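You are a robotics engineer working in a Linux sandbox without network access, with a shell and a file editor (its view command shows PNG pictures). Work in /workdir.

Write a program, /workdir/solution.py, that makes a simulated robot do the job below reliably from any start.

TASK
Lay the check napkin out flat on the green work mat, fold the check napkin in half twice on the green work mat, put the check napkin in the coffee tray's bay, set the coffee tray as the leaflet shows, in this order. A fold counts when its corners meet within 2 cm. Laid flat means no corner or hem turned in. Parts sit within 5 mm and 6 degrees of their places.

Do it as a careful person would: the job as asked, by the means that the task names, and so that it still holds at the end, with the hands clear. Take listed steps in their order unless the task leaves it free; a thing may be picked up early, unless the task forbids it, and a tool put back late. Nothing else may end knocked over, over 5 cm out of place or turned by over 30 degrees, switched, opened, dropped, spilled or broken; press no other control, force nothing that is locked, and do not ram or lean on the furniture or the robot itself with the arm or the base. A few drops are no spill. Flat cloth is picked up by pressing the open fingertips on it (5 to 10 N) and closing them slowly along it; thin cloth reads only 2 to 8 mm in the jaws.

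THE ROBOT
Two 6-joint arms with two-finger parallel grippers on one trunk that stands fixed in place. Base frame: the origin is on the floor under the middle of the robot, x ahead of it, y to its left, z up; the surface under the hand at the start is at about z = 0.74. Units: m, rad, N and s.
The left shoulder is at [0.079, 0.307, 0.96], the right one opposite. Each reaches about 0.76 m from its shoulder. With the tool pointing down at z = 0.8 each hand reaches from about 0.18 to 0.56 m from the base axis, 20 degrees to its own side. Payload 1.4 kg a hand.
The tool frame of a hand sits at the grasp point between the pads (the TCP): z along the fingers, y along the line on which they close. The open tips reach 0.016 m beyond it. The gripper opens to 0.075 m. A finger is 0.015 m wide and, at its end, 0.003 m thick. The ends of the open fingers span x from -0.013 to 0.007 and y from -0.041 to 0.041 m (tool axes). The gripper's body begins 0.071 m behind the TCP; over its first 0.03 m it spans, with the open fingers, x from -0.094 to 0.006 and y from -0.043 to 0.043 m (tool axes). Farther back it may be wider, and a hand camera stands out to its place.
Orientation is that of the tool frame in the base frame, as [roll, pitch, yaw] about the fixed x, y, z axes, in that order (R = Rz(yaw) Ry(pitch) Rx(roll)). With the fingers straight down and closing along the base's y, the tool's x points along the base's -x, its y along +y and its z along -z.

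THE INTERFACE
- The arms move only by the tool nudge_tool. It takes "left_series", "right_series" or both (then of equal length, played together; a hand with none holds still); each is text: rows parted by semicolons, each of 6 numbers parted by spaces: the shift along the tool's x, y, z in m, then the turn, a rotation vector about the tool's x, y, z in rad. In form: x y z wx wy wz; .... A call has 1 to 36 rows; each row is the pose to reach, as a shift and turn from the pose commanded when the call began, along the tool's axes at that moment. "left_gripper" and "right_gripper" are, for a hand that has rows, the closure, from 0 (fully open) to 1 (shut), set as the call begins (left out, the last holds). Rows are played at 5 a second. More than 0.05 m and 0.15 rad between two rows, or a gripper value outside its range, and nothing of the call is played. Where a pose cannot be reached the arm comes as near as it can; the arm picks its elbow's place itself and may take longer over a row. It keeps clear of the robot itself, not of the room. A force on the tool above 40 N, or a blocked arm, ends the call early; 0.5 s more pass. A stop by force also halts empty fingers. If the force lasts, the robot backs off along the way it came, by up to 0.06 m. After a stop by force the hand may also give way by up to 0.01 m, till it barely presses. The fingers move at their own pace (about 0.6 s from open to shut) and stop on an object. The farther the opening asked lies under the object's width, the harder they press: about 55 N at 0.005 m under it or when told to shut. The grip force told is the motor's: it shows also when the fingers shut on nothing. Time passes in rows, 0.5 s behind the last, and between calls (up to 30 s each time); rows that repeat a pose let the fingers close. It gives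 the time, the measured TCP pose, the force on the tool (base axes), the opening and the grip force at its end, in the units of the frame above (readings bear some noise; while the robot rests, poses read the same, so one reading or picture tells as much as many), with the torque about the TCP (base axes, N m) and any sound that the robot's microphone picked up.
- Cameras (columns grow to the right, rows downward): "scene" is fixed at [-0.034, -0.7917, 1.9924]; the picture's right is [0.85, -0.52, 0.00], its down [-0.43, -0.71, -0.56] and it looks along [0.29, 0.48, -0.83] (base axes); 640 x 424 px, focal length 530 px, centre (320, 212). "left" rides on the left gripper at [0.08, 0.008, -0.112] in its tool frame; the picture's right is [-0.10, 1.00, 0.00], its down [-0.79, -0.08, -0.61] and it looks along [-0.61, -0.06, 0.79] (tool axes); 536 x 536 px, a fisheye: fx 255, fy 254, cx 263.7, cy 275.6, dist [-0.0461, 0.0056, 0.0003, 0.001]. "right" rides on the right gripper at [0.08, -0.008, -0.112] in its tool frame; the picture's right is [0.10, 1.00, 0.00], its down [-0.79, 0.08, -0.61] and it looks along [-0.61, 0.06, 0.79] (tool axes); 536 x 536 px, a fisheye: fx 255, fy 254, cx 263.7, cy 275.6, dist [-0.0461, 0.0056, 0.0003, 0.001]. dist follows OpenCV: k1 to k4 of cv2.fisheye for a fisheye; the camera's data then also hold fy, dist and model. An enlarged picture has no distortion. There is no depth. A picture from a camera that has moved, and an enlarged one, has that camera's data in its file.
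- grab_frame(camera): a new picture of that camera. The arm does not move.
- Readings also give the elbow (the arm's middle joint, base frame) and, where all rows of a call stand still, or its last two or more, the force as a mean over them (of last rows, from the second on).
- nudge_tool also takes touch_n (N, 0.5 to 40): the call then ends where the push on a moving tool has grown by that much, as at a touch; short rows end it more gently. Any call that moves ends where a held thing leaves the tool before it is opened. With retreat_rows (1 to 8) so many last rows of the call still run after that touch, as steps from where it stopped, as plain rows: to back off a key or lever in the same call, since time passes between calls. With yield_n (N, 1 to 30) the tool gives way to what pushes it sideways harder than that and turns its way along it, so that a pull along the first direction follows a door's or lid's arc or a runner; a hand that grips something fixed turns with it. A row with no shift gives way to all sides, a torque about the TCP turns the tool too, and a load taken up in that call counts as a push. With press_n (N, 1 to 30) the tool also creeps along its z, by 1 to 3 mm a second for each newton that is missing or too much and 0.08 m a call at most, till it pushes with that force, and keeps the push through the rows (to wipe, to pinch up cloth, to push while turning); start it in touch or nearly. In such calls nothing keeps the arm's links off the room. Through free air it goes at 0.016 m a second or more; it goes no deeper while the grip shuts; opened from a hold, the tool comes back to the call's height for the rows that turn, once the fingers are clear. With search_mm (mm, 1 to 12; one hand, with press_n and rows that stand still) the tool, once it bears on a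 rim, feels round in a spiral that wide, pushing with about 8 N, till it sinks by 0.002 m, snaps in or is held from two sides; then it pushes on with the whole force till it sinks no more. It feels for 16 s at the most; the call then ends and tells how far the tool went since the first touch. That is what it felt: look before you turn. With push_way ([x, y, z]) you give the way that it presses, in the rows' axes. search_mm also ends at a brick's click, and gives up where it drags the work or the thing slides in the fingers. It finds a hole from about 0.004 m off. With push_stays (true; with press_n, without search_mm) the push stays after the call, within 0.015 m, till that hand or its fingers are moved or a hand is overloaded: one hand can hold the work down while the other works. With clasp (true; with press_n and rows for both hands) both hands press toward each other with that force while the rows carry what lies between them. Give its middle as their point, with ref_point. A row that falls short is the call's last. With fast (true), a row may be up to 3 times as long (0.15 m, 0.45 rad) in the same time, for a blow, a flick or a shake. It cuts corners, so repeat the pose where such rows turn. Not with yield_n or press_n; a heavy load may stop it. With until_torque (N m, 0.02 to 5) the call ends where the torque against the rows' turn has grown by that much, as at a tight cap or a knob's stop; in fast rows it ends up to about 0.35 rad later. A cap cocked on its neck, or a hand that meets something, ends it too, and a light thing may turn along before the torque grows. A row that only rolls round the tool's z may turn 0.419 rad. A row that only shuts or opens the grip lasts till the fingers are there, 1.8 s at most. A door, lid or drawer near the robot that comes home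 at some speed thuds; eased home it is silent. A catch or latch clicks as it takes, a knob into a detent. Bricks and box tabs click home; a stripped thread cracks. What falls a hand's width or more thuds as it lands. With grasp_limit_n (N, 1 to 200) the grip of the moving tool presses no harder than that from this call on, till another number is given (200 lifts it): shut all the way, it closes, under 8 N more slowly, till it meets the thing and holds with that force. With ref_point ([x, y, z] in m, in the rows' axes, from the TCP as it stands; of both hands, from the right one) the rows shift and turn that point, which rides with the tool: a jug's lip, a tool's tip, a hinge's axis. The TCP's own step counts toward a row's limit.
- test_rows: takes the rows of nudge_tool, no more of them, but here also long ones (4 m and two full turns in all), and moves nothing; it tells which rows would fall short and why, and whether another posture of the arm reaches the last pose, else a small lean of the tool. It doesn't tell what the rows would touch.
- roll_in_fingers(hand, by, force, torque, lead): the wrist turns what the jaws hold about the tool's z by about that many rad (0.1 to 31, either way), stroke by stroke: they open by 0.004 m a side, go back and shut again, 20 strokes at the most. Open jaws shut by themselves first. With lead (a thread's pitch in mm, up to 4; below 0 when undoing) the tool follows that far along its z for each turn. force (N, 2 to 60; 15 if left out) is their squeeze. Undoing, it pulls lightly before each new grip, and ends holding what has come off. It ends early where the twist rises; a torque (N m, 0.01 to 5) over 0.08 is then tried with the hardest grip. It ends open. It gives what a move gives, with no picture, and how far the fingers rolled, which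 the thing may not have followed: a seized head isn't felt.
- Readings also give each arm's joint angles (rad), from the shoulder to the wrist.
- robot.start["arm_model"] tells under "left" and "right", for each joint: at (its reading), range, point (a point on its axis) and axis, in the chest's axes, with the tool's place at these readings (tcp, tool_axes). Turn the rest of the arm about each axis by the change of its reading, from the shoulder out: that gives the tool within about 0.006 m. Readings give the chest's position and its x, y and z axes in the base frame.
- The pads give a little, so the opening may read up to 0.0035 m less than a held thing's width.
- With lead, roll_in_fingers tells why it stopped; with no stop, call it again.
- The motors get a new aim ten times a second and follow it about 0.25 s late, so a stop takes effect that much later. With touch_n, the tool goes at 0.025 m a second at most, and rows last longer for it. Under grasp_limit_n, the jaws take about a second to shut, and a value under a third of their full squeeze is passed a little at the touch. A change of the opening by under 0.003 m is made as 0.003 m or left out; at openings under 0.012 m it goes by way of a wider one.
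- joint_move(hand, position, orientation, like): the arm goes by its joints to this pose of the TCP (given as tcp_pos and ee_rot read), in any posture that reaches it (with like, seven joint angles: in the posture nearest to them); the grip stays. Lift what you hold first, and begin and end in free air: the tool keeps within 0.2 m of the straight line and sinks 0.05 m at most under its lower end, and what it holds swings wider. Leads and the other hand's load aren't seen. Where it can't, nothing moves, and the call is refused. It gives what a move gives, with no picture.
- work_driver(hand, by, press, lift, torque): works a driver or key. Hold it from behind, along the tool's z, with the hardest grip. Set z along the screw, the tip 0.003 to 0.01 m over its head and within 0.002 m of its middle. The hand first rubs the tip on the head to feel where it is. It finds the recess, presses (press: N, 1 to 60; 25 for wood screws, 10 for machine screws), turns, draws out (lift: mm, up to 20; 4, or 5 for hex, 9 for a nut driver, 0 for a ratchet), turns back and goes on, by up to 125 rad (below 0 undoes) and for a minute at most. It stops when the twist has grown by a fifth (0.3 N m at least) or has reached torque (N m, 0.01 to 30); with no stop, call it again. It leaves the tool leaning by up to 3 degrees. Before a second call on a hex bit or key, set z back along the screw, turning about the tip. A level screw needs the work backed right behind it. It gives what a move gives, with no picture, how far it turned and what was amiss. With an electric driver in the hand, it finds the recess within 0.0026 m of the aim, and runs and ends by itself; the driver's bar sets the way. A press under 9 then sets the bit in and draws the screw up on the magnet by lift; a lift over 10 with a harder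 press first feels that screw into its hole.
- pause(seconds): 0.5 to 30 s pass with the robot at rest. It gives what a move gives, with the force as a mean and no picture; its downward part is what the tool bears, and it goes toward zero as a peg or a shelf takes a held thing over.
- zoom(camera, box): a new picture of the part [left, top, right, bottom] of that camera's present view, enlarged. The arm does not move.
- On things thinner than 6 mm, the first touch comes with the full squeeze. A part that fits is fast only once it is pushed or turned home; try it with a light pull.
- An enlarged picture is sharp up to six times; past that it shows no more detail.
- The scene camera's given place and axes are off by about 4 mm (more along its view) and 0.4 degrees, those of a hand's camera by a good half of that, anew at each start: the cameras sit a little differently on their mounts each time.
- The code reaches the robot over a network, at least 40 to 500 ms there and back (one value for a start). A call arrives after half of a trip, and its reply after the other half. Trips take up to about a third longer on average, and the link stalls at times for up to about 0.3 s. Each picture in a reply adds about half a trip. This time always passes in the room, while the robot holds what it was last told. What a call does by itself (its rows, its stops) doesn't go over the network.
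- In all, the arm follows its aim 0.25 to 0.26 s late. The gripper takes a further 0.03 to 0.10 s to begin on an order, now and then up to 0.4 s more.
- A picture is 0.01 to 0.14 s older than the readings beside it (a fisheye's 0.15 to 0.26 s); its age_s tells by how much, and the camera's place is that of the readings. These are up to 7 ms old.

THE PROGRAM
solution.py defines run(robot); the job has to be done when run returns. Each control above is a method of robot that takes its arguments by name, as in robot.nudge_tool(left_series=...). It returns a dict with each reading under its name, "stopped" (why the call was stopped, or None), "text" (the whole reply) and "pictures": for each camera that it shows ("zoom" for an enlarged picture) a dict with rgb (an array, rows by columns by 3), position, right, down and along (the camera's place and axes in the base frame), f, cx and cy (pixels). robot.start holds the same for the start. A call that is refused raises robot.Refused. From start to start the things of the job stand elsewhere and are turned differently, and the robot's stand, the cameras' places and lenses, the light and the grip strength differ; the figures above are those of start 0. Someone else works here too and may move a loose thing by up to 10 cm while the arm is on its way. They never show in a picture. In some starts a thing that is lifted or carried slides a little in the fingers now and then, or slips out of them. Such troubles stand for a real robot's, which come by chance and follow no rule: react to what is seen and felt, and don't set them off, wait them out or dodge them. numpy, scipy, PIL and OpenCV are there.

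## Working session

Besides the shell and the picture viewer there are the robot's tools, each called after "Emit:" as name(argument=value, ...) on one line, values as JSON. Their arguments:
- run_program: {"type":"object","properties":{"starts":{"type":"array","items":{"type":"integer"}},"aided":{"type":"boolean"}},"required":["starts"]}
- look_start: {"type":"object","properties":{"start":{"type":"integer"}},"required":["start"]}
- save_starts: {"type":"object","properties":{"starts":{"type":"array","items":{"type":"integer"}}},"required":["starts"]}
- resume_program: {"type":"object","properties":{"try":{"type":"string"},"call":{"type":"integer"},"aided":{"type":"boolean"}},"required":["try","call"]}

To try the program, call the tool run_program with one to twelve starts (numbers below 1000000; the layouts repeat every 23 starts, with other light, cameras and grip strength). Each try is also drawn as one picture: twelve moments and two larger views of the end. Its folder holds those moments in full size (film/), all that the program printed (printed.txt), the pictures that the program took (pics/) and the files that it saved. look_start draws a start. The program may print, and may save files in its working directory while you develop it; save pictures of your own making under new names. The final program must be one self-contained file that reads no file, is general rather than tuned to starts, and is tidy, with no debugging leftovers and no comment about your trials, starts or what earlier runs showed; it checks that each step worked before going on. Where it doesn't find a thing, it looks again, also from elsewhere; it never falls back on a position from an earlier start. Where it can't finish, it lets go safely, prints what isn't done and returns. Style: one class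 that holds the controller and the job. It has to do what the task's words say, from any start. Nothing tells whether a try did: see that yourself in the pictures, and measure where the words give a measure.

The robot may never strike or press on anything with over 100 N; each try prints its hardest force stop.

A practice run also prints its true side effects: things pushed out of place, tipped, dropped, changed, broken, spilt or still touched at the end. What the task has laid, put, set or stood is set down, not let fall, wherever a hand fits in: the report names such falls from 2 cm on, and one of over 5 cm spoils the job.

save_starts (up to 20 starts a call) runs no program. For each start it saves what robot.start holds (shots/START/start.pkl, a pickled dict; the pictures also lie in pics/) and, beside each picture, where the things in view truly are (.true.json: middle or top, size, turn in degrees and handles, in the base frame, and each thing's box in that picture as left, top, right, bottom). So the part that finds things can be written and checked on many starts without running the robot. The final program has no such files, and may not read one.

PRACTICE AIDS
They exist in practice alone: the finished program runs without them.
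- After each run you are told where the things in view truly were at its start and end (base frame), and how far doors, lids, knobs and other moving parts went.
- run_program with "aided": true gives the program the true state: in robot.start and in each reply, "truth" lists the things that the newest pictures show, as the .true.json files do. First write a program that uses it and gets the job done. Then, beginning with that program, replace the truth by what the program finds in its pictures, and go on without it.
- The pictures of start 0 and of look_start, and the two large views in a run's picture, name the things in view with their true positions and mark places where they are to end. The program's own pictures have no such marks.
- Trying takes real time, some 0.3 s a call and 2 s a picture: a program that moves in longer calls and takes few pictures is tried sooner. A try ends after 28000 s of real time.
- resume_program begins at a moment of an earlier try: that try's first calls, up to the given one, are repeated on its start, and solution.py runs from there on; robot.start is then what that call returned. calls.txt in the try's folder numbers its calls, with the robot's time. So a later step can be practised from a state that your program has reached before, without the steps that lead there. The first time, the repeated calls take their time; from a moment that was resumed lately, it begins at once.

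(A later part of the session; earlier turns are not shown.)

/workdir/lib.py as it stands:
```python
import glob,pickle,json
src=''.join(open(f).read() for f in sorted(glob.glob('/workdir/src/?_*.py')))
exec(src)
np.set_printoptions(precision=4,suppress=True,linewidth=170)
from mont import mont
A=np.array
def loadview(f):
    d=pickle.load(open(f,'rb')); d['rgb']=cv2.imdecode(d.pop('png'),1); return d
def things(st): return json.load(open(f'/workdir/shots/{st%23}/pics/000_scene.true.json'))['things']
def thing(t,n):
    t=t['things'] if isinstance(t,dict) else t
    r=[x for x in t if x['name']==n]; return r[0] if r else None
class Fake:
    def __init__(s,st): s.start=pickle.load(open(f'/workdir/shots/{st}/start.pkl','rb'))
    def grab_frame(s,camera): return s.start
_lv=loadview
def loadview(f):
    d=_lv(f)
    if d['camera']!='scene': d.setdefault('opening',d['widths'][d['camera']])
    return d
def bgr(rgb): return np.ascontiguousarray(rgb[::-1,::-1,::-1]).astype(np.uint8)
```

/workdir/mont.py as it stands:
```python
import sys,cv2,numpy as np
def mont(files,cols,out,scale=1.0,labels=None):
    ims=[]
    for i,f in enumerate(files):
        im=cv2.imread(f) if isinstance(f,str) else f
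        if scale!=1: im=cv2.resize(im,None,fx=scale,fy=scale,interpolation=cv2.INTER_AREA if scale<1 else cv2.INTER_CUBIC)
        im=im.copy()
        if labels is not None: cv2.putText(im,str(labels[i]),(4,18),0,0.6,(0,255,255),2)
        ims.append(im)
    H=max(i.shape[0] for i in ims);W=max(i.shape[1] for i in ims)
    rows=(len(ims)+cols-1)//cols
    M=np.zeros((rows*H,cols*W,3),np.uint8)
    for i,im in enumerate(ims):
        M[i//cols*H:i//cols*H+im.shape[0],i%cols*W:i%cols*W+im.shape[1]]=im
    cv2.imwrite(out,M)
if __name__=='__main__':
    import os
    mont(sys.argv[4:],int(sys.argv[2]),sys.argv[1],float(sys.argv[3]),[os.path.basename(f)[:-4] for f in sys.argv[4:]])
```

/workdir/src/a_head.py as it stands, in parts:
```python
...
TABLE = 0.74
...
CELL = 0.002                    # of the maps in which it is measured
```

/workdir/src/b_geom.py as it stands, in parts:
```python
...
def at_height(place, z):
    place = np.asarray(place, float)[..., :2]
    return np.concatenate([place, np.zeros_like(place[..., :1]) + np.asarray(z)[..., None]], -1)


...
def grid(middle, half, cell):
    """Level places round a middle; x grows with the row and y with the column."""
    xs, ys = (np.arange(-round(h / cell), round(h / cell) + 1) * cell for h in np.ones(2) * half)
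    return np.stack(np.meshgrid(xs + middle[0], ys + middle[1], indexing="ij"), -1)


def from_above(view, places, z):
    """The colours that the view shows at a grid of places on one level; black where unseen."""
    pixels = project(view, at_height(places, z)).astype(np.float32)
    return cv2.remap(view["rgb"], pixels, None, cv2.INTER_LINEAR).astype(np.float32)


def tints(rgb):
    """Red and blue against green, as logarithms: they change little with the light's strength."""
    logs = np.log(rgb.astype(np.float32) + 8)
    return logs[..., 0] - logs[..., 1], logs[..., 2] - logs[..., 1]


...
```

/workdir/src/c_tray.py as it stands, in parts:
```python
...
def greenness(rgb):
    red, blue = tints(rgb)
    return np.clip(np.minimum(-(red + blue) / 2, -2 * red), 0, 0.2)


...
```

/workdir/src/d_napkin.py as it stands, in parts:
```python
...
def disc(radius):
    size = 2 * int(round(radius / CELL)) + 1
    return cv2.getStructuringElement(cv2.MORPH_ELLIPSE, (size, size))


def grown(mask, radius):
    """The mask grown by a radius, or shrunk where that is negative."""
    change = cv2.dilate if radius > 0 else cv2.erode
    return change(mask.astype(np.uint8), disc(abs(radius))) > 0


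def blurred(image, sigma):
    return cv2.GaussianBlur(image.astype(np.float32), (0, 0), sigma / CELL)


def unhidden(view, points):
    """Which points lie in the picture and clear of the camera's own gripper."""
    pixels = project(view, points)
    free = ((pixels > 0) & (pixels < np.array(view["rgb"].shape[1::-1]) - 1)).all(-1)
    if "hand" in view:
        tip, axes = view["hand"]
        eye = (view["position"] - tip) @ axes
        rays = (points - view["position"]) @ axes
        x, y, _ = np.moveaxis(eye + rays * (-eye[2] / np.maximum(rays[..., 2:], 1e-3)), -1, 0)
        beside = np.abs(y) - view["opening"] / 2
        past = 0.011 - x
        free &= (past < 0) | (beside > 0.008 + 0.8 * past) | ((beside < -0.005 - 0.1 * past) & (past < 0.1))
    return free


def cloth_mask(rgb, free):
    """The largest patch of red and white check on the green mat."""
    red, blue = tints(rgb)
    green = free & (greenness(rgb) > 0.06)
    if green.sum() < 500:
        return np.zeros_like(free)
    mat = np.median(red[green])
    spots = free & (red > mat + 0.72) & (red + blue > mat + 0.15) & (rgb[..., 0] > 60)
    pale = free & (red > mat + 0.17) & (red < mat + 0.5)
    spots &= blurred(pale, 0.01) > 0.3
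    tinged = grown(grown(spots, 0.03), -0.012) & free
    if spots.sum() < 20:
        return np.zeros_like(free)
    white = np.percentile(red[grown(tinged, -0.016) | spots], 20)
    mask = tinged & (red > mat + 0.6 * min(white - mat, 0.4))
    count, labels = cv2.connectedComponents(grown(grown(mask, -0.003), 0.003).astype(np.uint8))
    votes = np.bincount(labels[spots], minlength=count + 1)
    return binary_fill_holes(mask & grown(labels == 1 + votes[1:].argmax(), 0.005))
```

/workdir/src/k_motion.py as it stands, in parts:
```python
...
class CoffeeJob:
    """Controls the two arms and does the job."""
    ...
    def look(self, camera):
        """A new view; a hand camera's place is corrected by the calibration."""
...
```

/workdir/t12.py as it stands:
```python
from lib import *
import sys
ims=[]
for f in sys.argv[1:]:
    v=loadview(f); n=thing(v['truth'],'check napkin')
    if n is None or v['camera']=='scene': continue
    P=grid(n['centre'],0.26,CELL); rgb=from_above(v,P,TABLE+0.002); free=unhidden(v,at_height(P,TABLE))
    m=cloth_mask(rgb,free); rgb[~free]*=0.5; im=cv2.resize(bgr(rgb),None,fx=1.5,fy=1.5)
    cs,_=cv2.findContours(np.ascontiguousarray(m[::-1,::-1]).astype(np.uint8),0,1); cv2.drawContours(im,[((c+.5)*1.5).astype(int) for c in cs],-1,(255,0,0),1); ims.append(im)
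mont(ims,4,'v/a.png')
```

View /workdir/v/a.png

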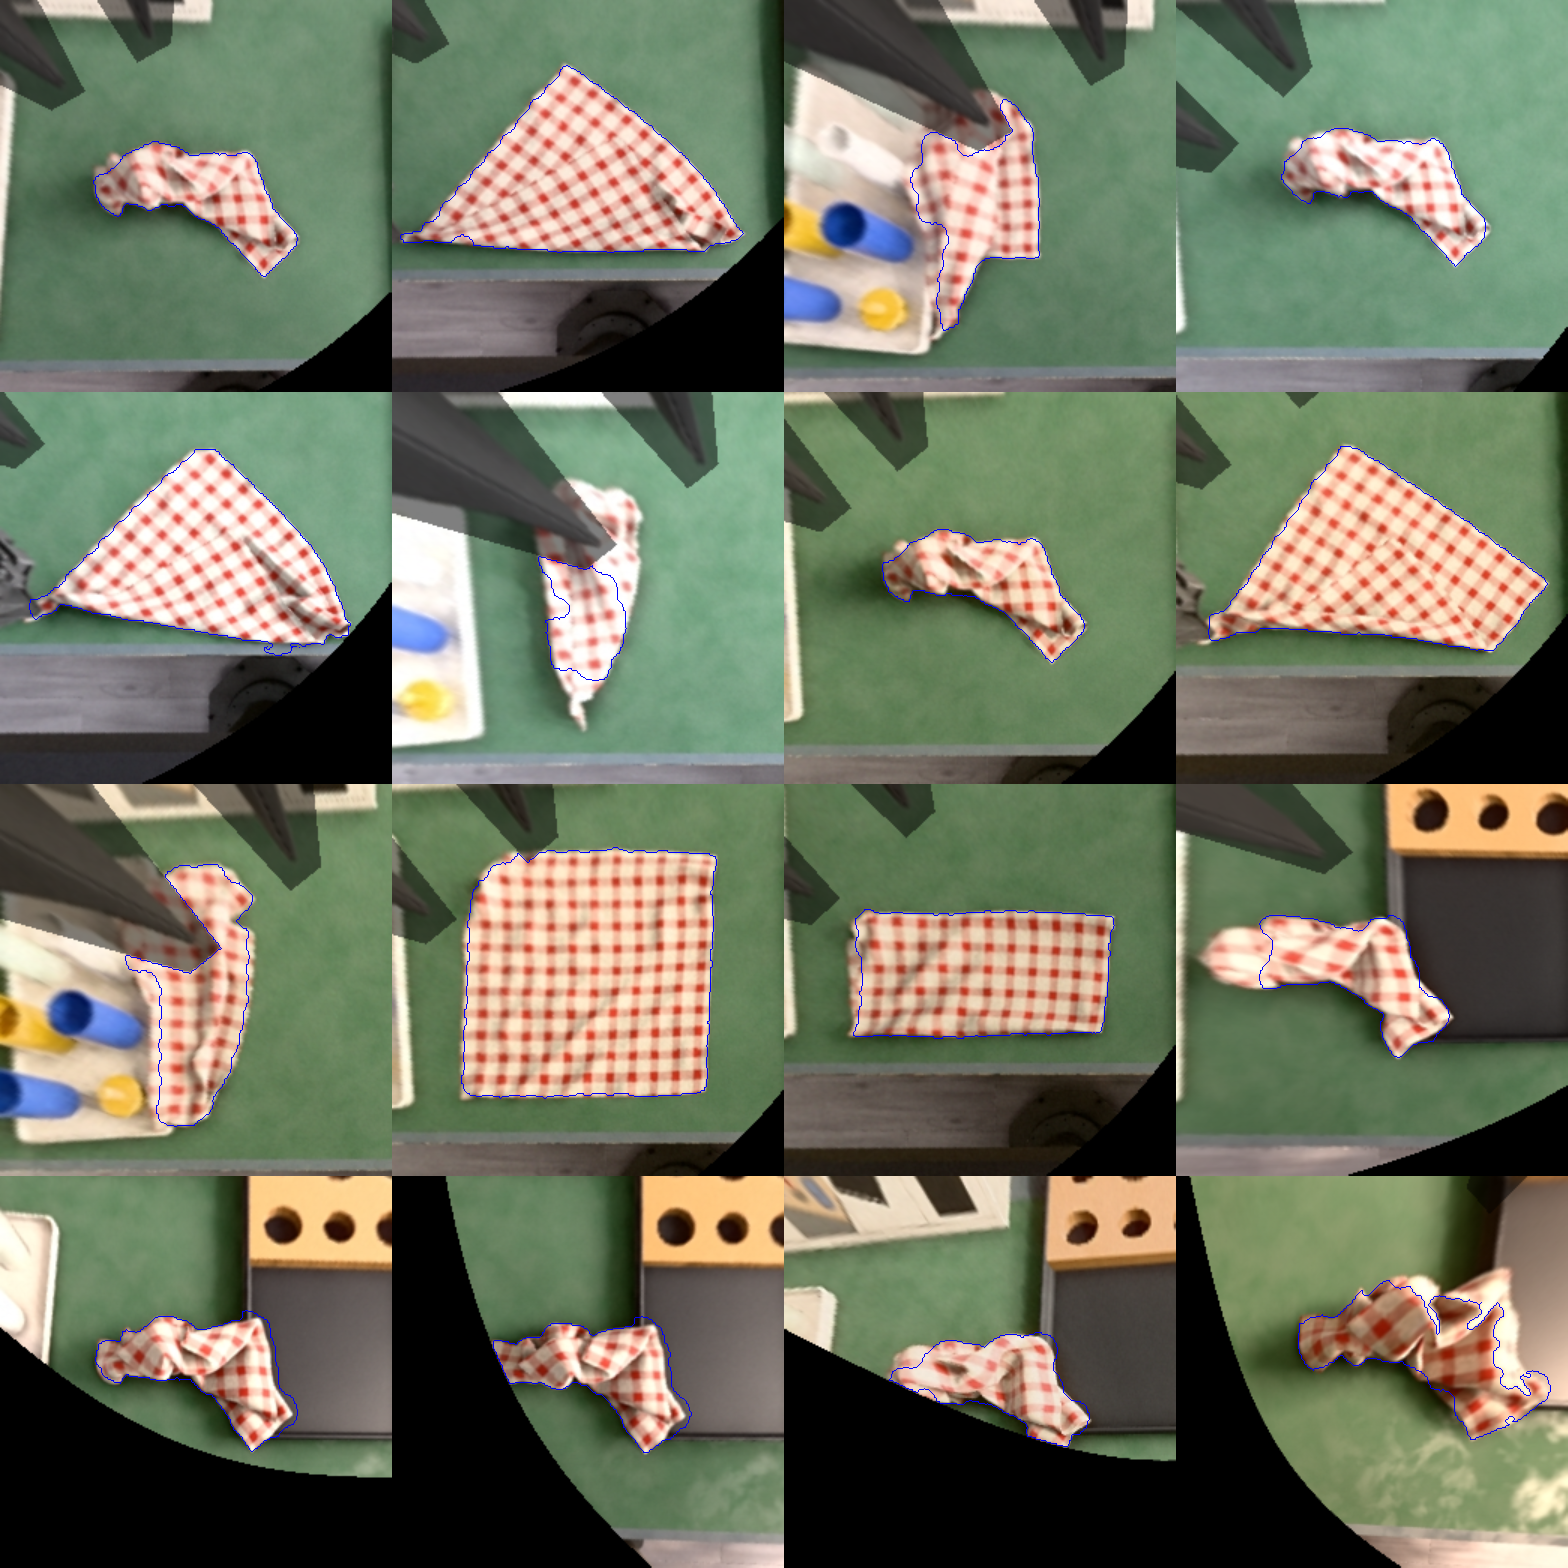

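```bash
cd /workdir && python3 - <<'E'
p='src/d_napkin.py'; s=open(p).read()
a=s.index('def cloth_mask')
s=s[:a]+'''def cloth_mask(rgb, free):
    """The largest patch of red and white check on the green mat."""
    green = free & (greenness(rgb) > 0.06)
    if green.sum() < 500:
        return np.zeros_like(free)
    red, blue = (tint - np.median(tint[green]) for tint in tints(rgb))
    bright = free & (rgb[..., 0] > 0.75 * np.median(rgb[green, 0]))
    spots = bright & (red - blurred(np.clip(red, 0.25, 1), 0.008) > 0.1) & (red > 0.5) & (blue > -0.05)
    spots = grown(grown(spots, -0.002), 0.002)
    rough = bright & grown(spots, 0.026) & (red > 0.15) & (blue > -0.05 - 0.2 * spots)
    count, labels = cv2.connectedComponents(grown(grown(rough, -0.004), 0.004).astype(np.uint8))
    votes = np.bincount(labels[spots], minlength=count + 1)[1:]
    if votes.max() < 40:
        return np.zeros_like(free)
    rough = binary_fill_holes(grown(grown(rough & grown(labels == 1 + votes.argmax(), 0.008), 0.004), -0.004))
    halfway = sum(change(rgb[..., 0], disc(0.008)) for change in (cv2.erode, cv2.dilate)) / 2
    mask = binary_fill_holes(grown(rough, -0.004) | (rough & (rgb[..., 0] > halfway)))
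    return blurred(mask, 0.002) > 0.5
'''
s=s.replace("past = 0.011 - x","past = 0.009 - x").replace("beside > 0.008 + 0.8 * past","beside > 0.006 + 0.7 * past").replace("-0.005 - 0.1 * past","-0.004 - 0.1 * past")
open(p,'w').write(s)
E
python3 t12.py runs/009_start{0,11,19}/view0{09,10,12}.pkl runs/013*/view*.pkl runs/008_start7/view00[248].pkl runs/008_start15/view00[35].pkl
```

```text
(no output)
```

View /workdir/v/a.png

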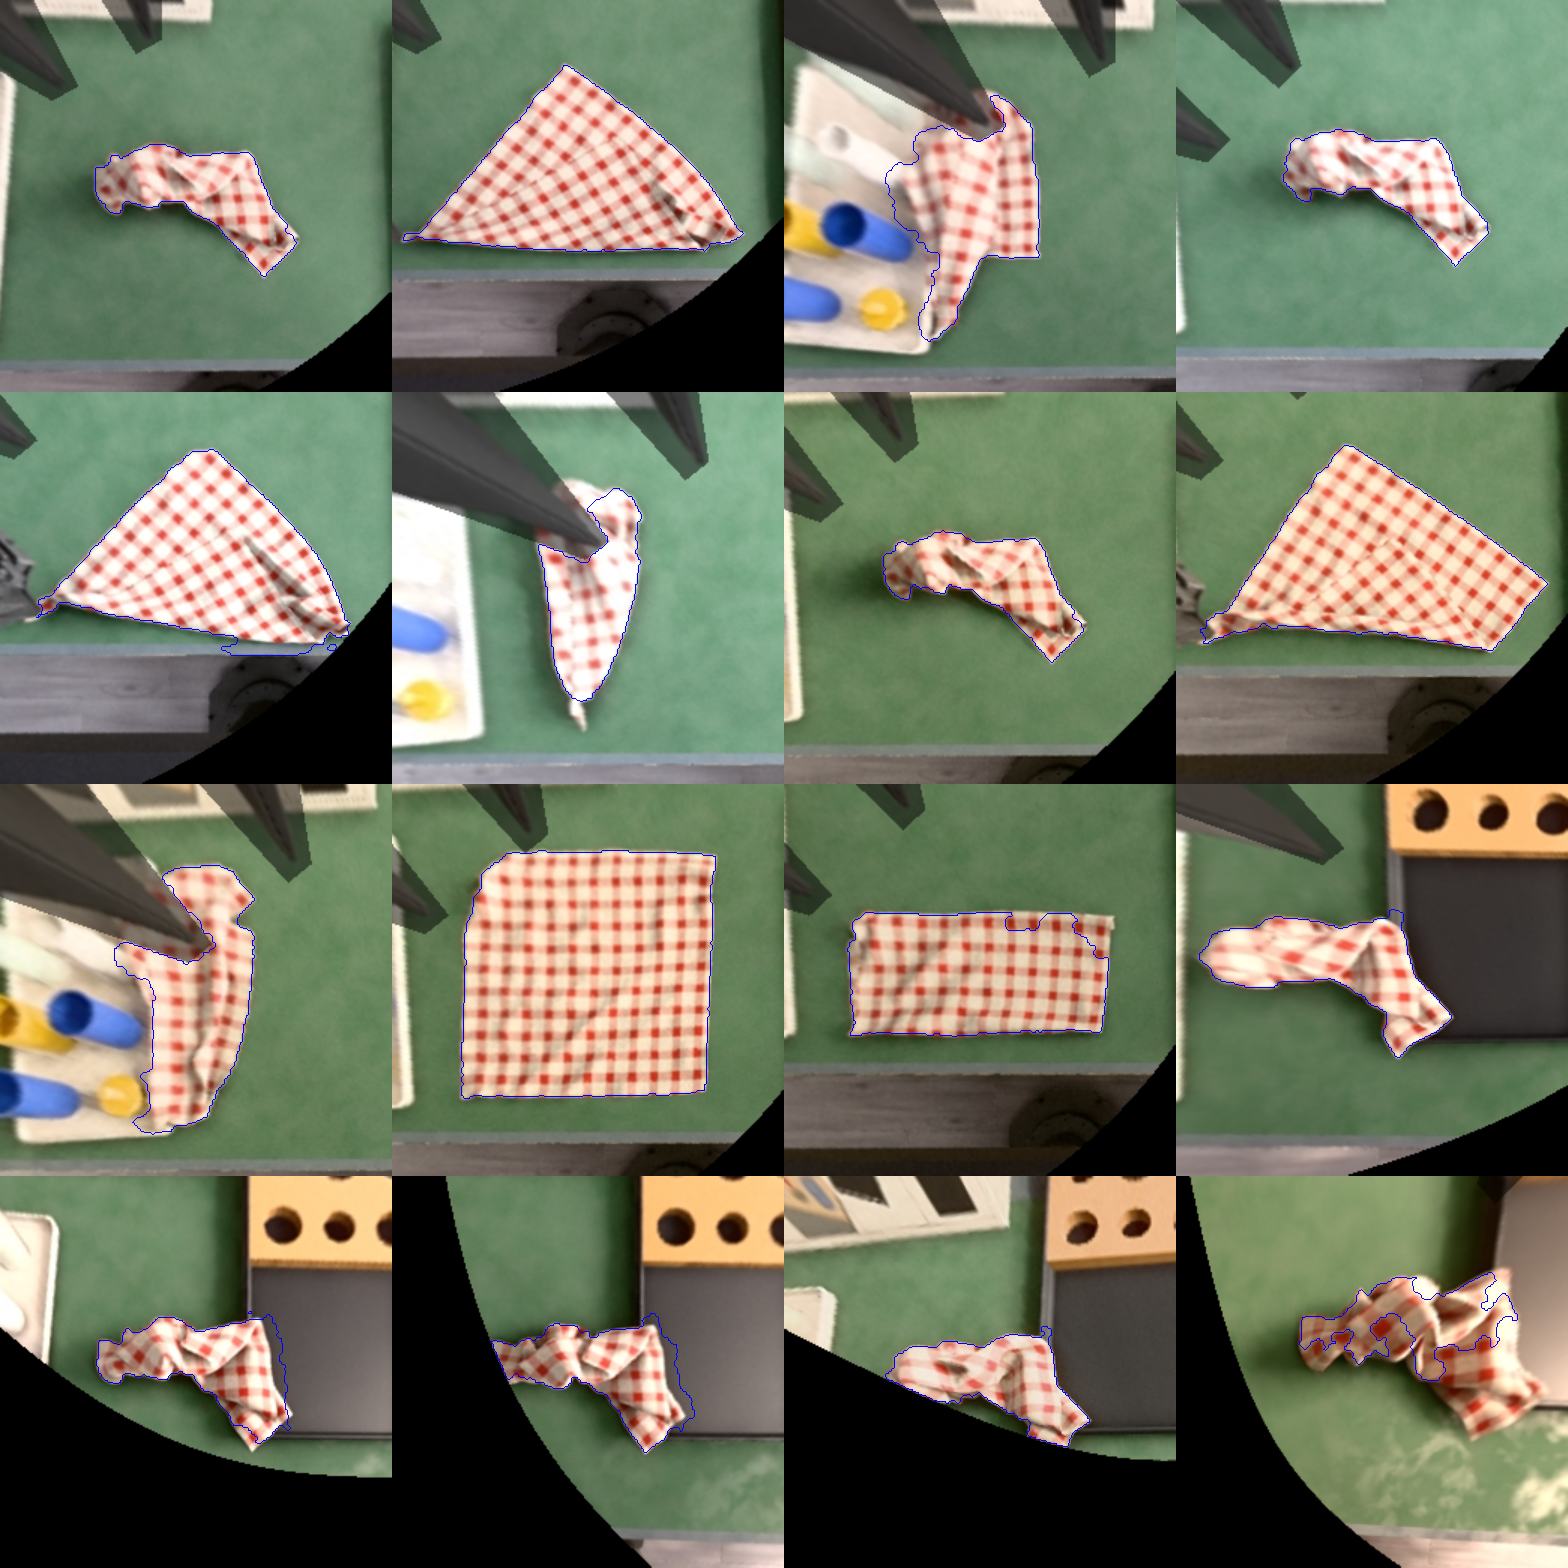

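```bash
cd /workdir && python3 - <<'E'
p='src/d_napkin.py'; s=open(p).read()
a=s.index('    red, blue = (tint - np'); b=s.index('    count, labels')
s=s[:a]+'''    red, blue = (tint - np.median(tint[green]) for tint in tints(rgb))
    light = free * rgb[..., 0] / np.median(rgb[green, 0])
    spots = (red - blurred(np.clip(red, 0.25, 1), 0.008) > 0.1) & (red > 0.5) & (red + 2 * blue > 0.4)
    spots = grown(grown(spots & (light > 0.8), -0.002), 0.002)
    rough = grown(spots, 0.026) & (red > 0.15) & ((light > 1.35) | ((light > 0.7) & (red > 0.4)))
'''+s[b:]
open(p,'w').write(s)
E
python3 t12.py runs/009_start{11,19}/view0{10,12}.pkl runs/013*/view*.pkl runs/008_start7/view00[248].pkl runs/008_start15/view00[135678].pkl runs/008_start12/view00[456].pkl; cat > t13.py <<'E'
from lib import *
ims=[]
for st in range(23):
  j=CoffeeJob(Fake(st))
  for c in('scene',):
    v=j.look(c); n=thing(things(st),'check napkin')
    P=grid(n['centre'],0.2,CELL); rgb=from_above(v,P,TABLE+0.002); free=unhidden(v,at_height(P,TABLE))
    m=cloth_mask(rgb,free); rgb[~free]*=0.5; im=bgr(rgb)
    cs,_=cv2.findContours(np.ascontiguousarray(m[::-1,::-1]).astype(np.uint8),0,1); cv2.drawContours(im,cs,-1,(255,0,0),1); ims.append(im)
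mont(ims,8,'v/b.png')
E
python3 t13.py; python3 mont.py v/a.png 1 0.8 v/a.png v/b.png
```

```text
(no output)
```

View /workdir/v/a.png

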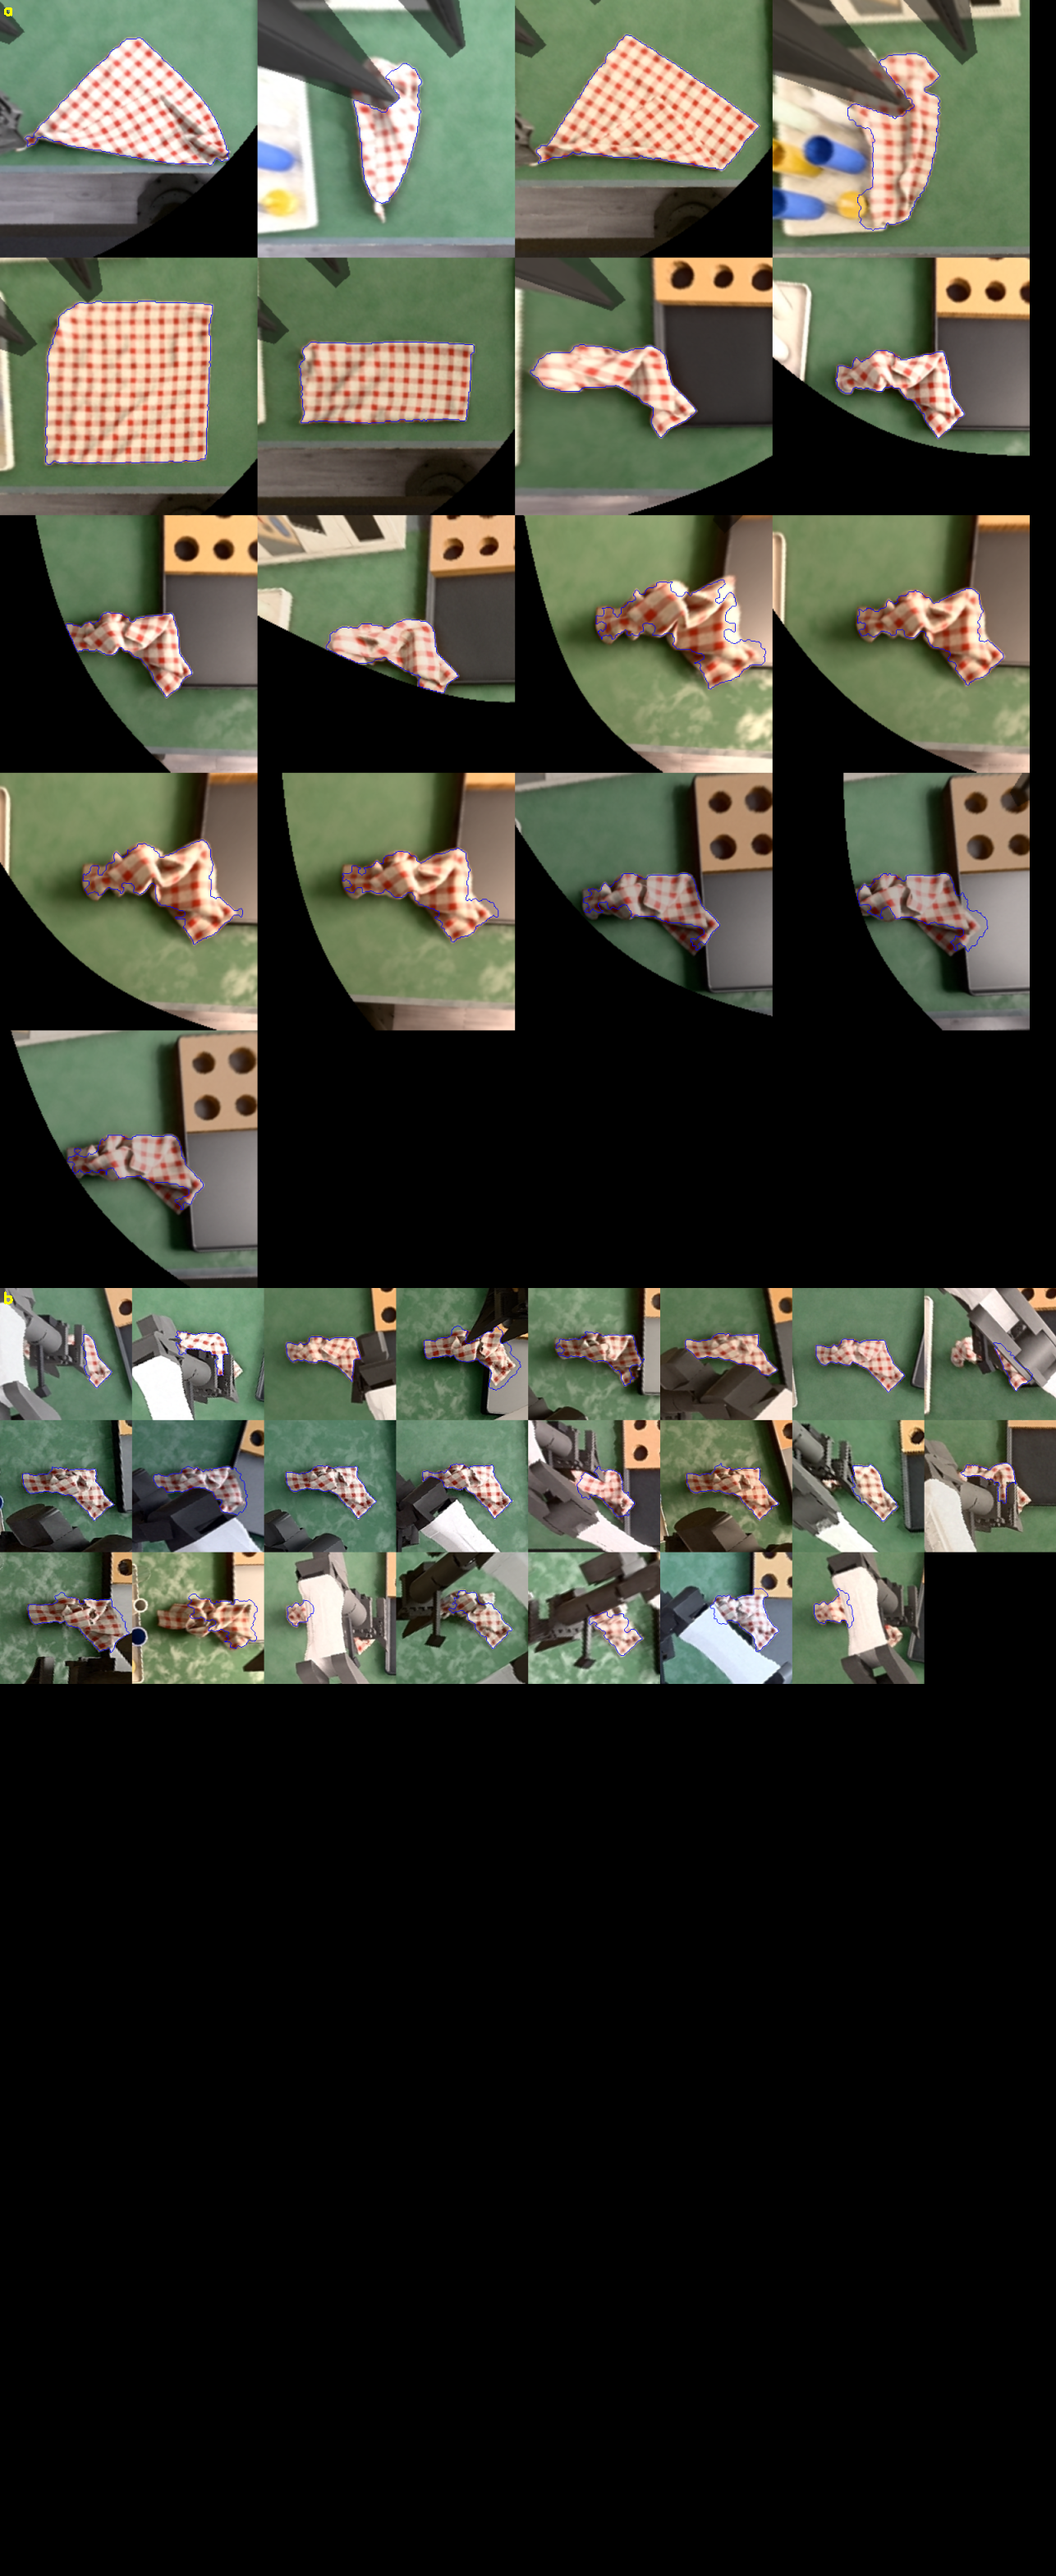

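```bash
cd /workdir && ls && wc -l src/* && cat src/a_head.py src/b_geom.py
```

```text
__pycache__
cal.pkl
core0.py
core1.py
e.py
e2.py
e3.py
e4.py
e5.py
ex.py
kin.py
lib.py
log.txt
mk.sh
mont.py
pics
runs
shots
solution.py
src
start0
t1.py
t10.py
t11.py
t12.py
t13.py
t2.py
t3.py
t4.py
t5.py
t6.py
t7.py
t8.py
t9.py
v
vis.py
   40 src/a_head.py
  187 src/b_geom.py
   93 src/c_tray.py
   51 src/d_napkin.py
   57 src/dev.py
  345 src/k_motion.py
   22 src/l_cloth.py
  795 total
"""Lay a napkin flat, fold it twice, put it in the coffee tray's bay and set the tray.

Lengths are in metres. Headings and leans given as plain numbers are in degrees. A hand's pose
is (place of the fingertips, tool axes), both in the base frame and corrected by the calibration.
"""
import cv2
import numpy as np
from scipy.ndimage import binary_fill_holes, map_coordinates
from scipy.optimize import least_squares
from scipy.spatial.transform import Rotation

HANDS = ("left", "right")
SIDE = {"left": 1, "right": -1}
UP = np.array([0.0, 0.0, 1.0])
TABLE = 0.74
CLEAR = TABLE + 0.115           # fingertips at this height pass over everything on the mat
MAT_DEPTH = 0.51

# The arms.
TIP = 0.016                     # from the TCP to the fingertips
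JAW = 0.075
JOINTS = [0, 1, 3, 4, 5, 6]     # the readings also list a joint that never moves
STIFFNESS = np.array([80.0, 80.0, 80.0, 10.0, 10.0, 10.0])
FRICTION_LAG = np.array([0.004, 0.013, 0.010, 0.008, 0.005, 0.007])

# The coffee tray, in its own frame: x from its middle toward the cork insert.
TRAY_HALF = np.array([0.215, 0.125])
BAY = -0.095
BAY_FLOOR = TABLE + 0.006
CORK_TOP = TABLE + 0.018
CORK_SPAN = (0.020, 0.208, 0.118)
HOLES = {"far left": (0.155, 0.075, 0.023), "far middle": (0.155, 0.0, 0.028),
         "far right": (0.155, -0.075, 0.023), "near left": (0.065, 0.075, 0.026),
         "near middle": (0.065, 0.0, 0.022), "near right": (0.065, -0.075, 0.026)}
CROCKERY_HALF = np.array([0.18, 0.095])


NAPKIN = 0.32
CHECK = 0.032                   # the period of its pattern
CELL = 0.002                    # of the maps in which it is measured

# ---------------------------------------------------------------- geometry

def rotation(vector):
    return Rotation.from_rotvec(vector).as_matrix()


def rotation_vector(matrix):
    return Rotation.from_matrix(matrix).as_rotvec()


def about_z(degrees):
    return rotation(np.multiply.outer(np.radians(degrees), UP))


def length(vector):
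    return np.linalg.norm(vector, axis=-1)


def unit(vector):
    return vector / (length(vector)[..., None] + 1e-12)


def way(degrees):
    """The level unit vector with this heading."""
    return np.stack([np.cos(np.radians(degrees)), np.sin(np.radians(degrees))], -1)


def heading_of(vector):
    return np.degrees(np.arctan2(vector[..., 1], vector[..., 0]))


def wrap(degrees):
    return (degrees + 180) % 360 - 180


def at_height(place, z):
    place = np.asarray(place, float)[..., :2]
    return np.concatenate([place, np.zeros_like(place[..., :1]) + np.asarray(z)[..., None]], -1)


def placed(pose, points):
    """Points of a thing's own frame in the base frame, for its pose (x, y, heading)."""
    return pose[:2] + np.asarray(points, float)[..., :2] @ about_z(pose[2])[:2, :2].T


def pointing(heading, lean=0.0):
    """Tool axes: fingers down, leaning ahead along the heading, closing level and across it."""
    return about_z(heading) @ rotation([0, -np.radians(lean), 0]) @ np.diag([-1.0, 1.0, -1.0])


def forward(arm, joints):
    """TCP, tool axes, joint points and joint axes as the motors read them, for rows of angles."""
    turn = np.tile(np.eye(3), (len(joints), 1, 1))
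    shift = np.zeros((len(joints), 3))
    points, axes = [], []
    for axis, point, angle in zip(arm["axis"], arm["point"], (joints - arm["at"]).T):
        points.append(turn @ point + shift)
        axes.append(turn @ axis)
        step = rotation(angle[:, None] * axis)
        shift = shift + np.einsum("nij,nj->ni", turn, point - step @ point)
        turn = turn @ step
    return turn @ arm["tcp"] + shift, turn @ arm["axes"], np.stack(points, 1), np.stack(axes, 1)


def true_pose(arm, joints, error):
    """Fingertips, tool axes and Jacobian, given the wrist's three offsets and the TCP's shift."""
    tcp, _, points, joint_axes = forward(arm, joints)
    axes = forward(arm, joints + np.r_[0, 0, 0, error[:3]])[1]
    swing = rotation(joints[:, :1] * arm["axis"][0])
    tip = tcp + swing @ error[3:] + TIP * axes[:, :, 2]
    return tip, axes, np.concatenate([np.cross(joint_axes, tip[:, None] - points), joint_axes], 2)


def inverse(arm, tips, axes):
    """Joint angles for rows of poses, and which of them the arm reaches with room to spare."""
    tips, axes = np.reshape(tips, (-1, 3)), np.reshape(axes, (-1, 3, 3))
    bearing = heading_of(tips - arm["point"][0])
    joints = np.tile([0, 0.5, 1.5, 0.8, 1.57, 0], (len(tips), 1))
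    joints[:, 0] = np.radians(bearing) * arm["axis"][0, 2]
    roll = np.radians(wrap(heading_of(axes[:, :, 1]) - 90 - bearing))
    joints[:, 5] = -np.clip(roll, -2, 2) * np.sign(arm["axis"][5] @ arm["axes"][:, 2])
    weight = np.array([1, 1, 1, 0.2, 0.2, 0.2])
    for _ in range(14):
        tip, now, jacobian = true_pose(arm, joints, arm["error"])
        miss = np.c_[tips - tip, rotation_vector(axes @ now.transpose(0, 2, 1))] * weight
        if length(miss).max() < 3e-5:
            break
        jacobian = jacobian * weight
        normal = jacobian @ jacobian.transpose(0, 2, 1) + 1e-5 * np.eye(6)
        step = np.linalg.solve(normal, jacobian @ miss[..., None])[..., 0]
        step *= np.minimum(1, 0.5 / (np.abs(step).max(1, keepdims=True) + 1e-9))
        joints = np.clip(joints + step, arm["low"], arm["high"])
    return joints, length(miss) < 4e-4


def leaning_inverse(arm, tips, axes):
    """As inverse, but the tool leans away from the shoulder as far as each pose needs."""
    joints, reached = inverse(arm, tips, axes)
    short = np.flatnonzero(~reached)
    if len(short):
        angles = np.radians(np.arange(3, 76, 3))
        across = unit(np.cross(tips[short] - arm["point"][0], UP))
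        leans = rotation((across[:, None] * angles[:, None]).reshape(-1, 3))
        found, good = inverse(arm, np.repeat(tips[short], len(angles), 0),
                              leans @ np.repeat(axes[short], len(angles), 0))
        good = good.reshape(len(short), -1)
        joints[short] = found.reshape(len(short), -1, 6)[np.arange(len(short)), good.argmax(1)]
        reached[short] = good.any(1)
    return joints, reached


# ---------------------------------------------------------------- pictures

def project(view, points):
    """Pixels (column, row) of points; far outside the picture where the lens can't see them."""
    local = (np.asarray(points, float) - view["position"]) @ view["axes"].T
    radius = np.hypot(local[..., 0], local[..., 1]) + 1e-12
    angle = np.arctan2(radius, local[..., 2])
    if "dist" in view:
        spread = angle * np.polyval(np.r_[view["dist"][::-1], 1], angle ** 2)
        spread = np.where(spread < 0.98 * len(view["rgb"]) / 2 / view["f"], spread, 50)
    else:
        spread = np.tan(np.minimum(angle, 1.5))
    focal = np.array([view["f"], view.get("fy", view["f"])])
    return local[..., :2] * (spread / radius)[..., None] * focal + [view["cx"], view["cy"]]


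def sample(image, pixels):
    return map_coordinates(image, np.moveaxis(pixels, -1, 0)[::-1], order=1)


def shifted(view, change, pivot):
    """The view with its camera turned about the pivot by change[:3] and moved by change[3:]."""
    turn = rotation(change[:3])
    return {**view, "axes": view["axes"] @ turn.T,
            "position": pivot + turn @ (view["position"] - pivot) + change[3:]}


def grid(middle, half, cell):
    """Level places round a middle; x grows with the row and y with the column."""
    xs, ys = (np.arange(-round(h / cell), round(h / cell) + 1) * cell for h in np.ones(2) * half)
    return np.stack(np.meshgrid(xs + middle[0], ys + middle[1], indexing="ij"), -1)


def from_above(view, places, z):
    """The colours that the view shows at a grid of places on one level; black where unseen."""
    pixels = project(view, at_height(places, z)).astype(np.float32)
    return cv2.remap(view["rgb"], pixels, None, cv2.INTER_LINEAR).astype(np.float32)


def tints(rgb):
    """Red and blue against green, as logarithms: they change little with the light's strength."""
    logs = np.log(rgb.astype(np.float32) + 8)
    return logs[..., 0] - logs[..., 1], logs[..., 2] - logs[..., 1]


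def best_match(image, places, pattern, half, headings, margin):
    """Score and pose (x, y, heading) at which a pattern, a function of own places, fits best."""
    cell = places[1, 0, 0] - places[0, 0, 0]
    inside = ((places > places[0, 0] + margin) & (places < places[-1, -1] - margin)).all(-1)
    own = grid((0, 0), half, cell)
    best = (-1.0, None)
    for heading in headings:
        value = pattern(own @ about_z(heading)[:2, :2])
        known = ~np.isnan(value)
        value = np.where(known, value - np.nanmean(value), 0).astype(np.float32)
        mask = known.astype(np.float32)
        total, squares, product = (cv2.filter2D(a, -1, b, borderType=cv2.BORDER_CONSTANT) for a, b
                                   in ((image, mask), (image ** 2, mask), (image, value)))
        spread = np.maximum(squares - total ** 2 / mask.sum(), 0.01 * mask.sum() * image.var())
        score = inside * product / np.sqrt(spread * (value ** 2).sum() + 1e-9)
        peak = np.unravel_index(score.argmax(), score.shape)
        if score[peak] > best[0]:
            best = (score[peak], np.r_[places[peak], heading])
    return best


def edge_profiles(image, view, points, outward, reach):
    """Each outline point's pixel, the picture's direction across it, and the values that way."""
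    pixels = project(view, points)
    along = project(view, points + 1e-3 * np.cross(outward, UP)) - pixels
    across = unit(along[:, ::-1] * [1, -1])
    across *= np.sign(((project(view, points + 1e-3 * outward) - pixels) * across).sum(1))[:, None]
    offsets = np.arange(-reach, reach + 0.01, 0.25)
    return pixels, across, offsets, sample(image, pixels[:, None] + offsets[:, None] * across[:, None])
```

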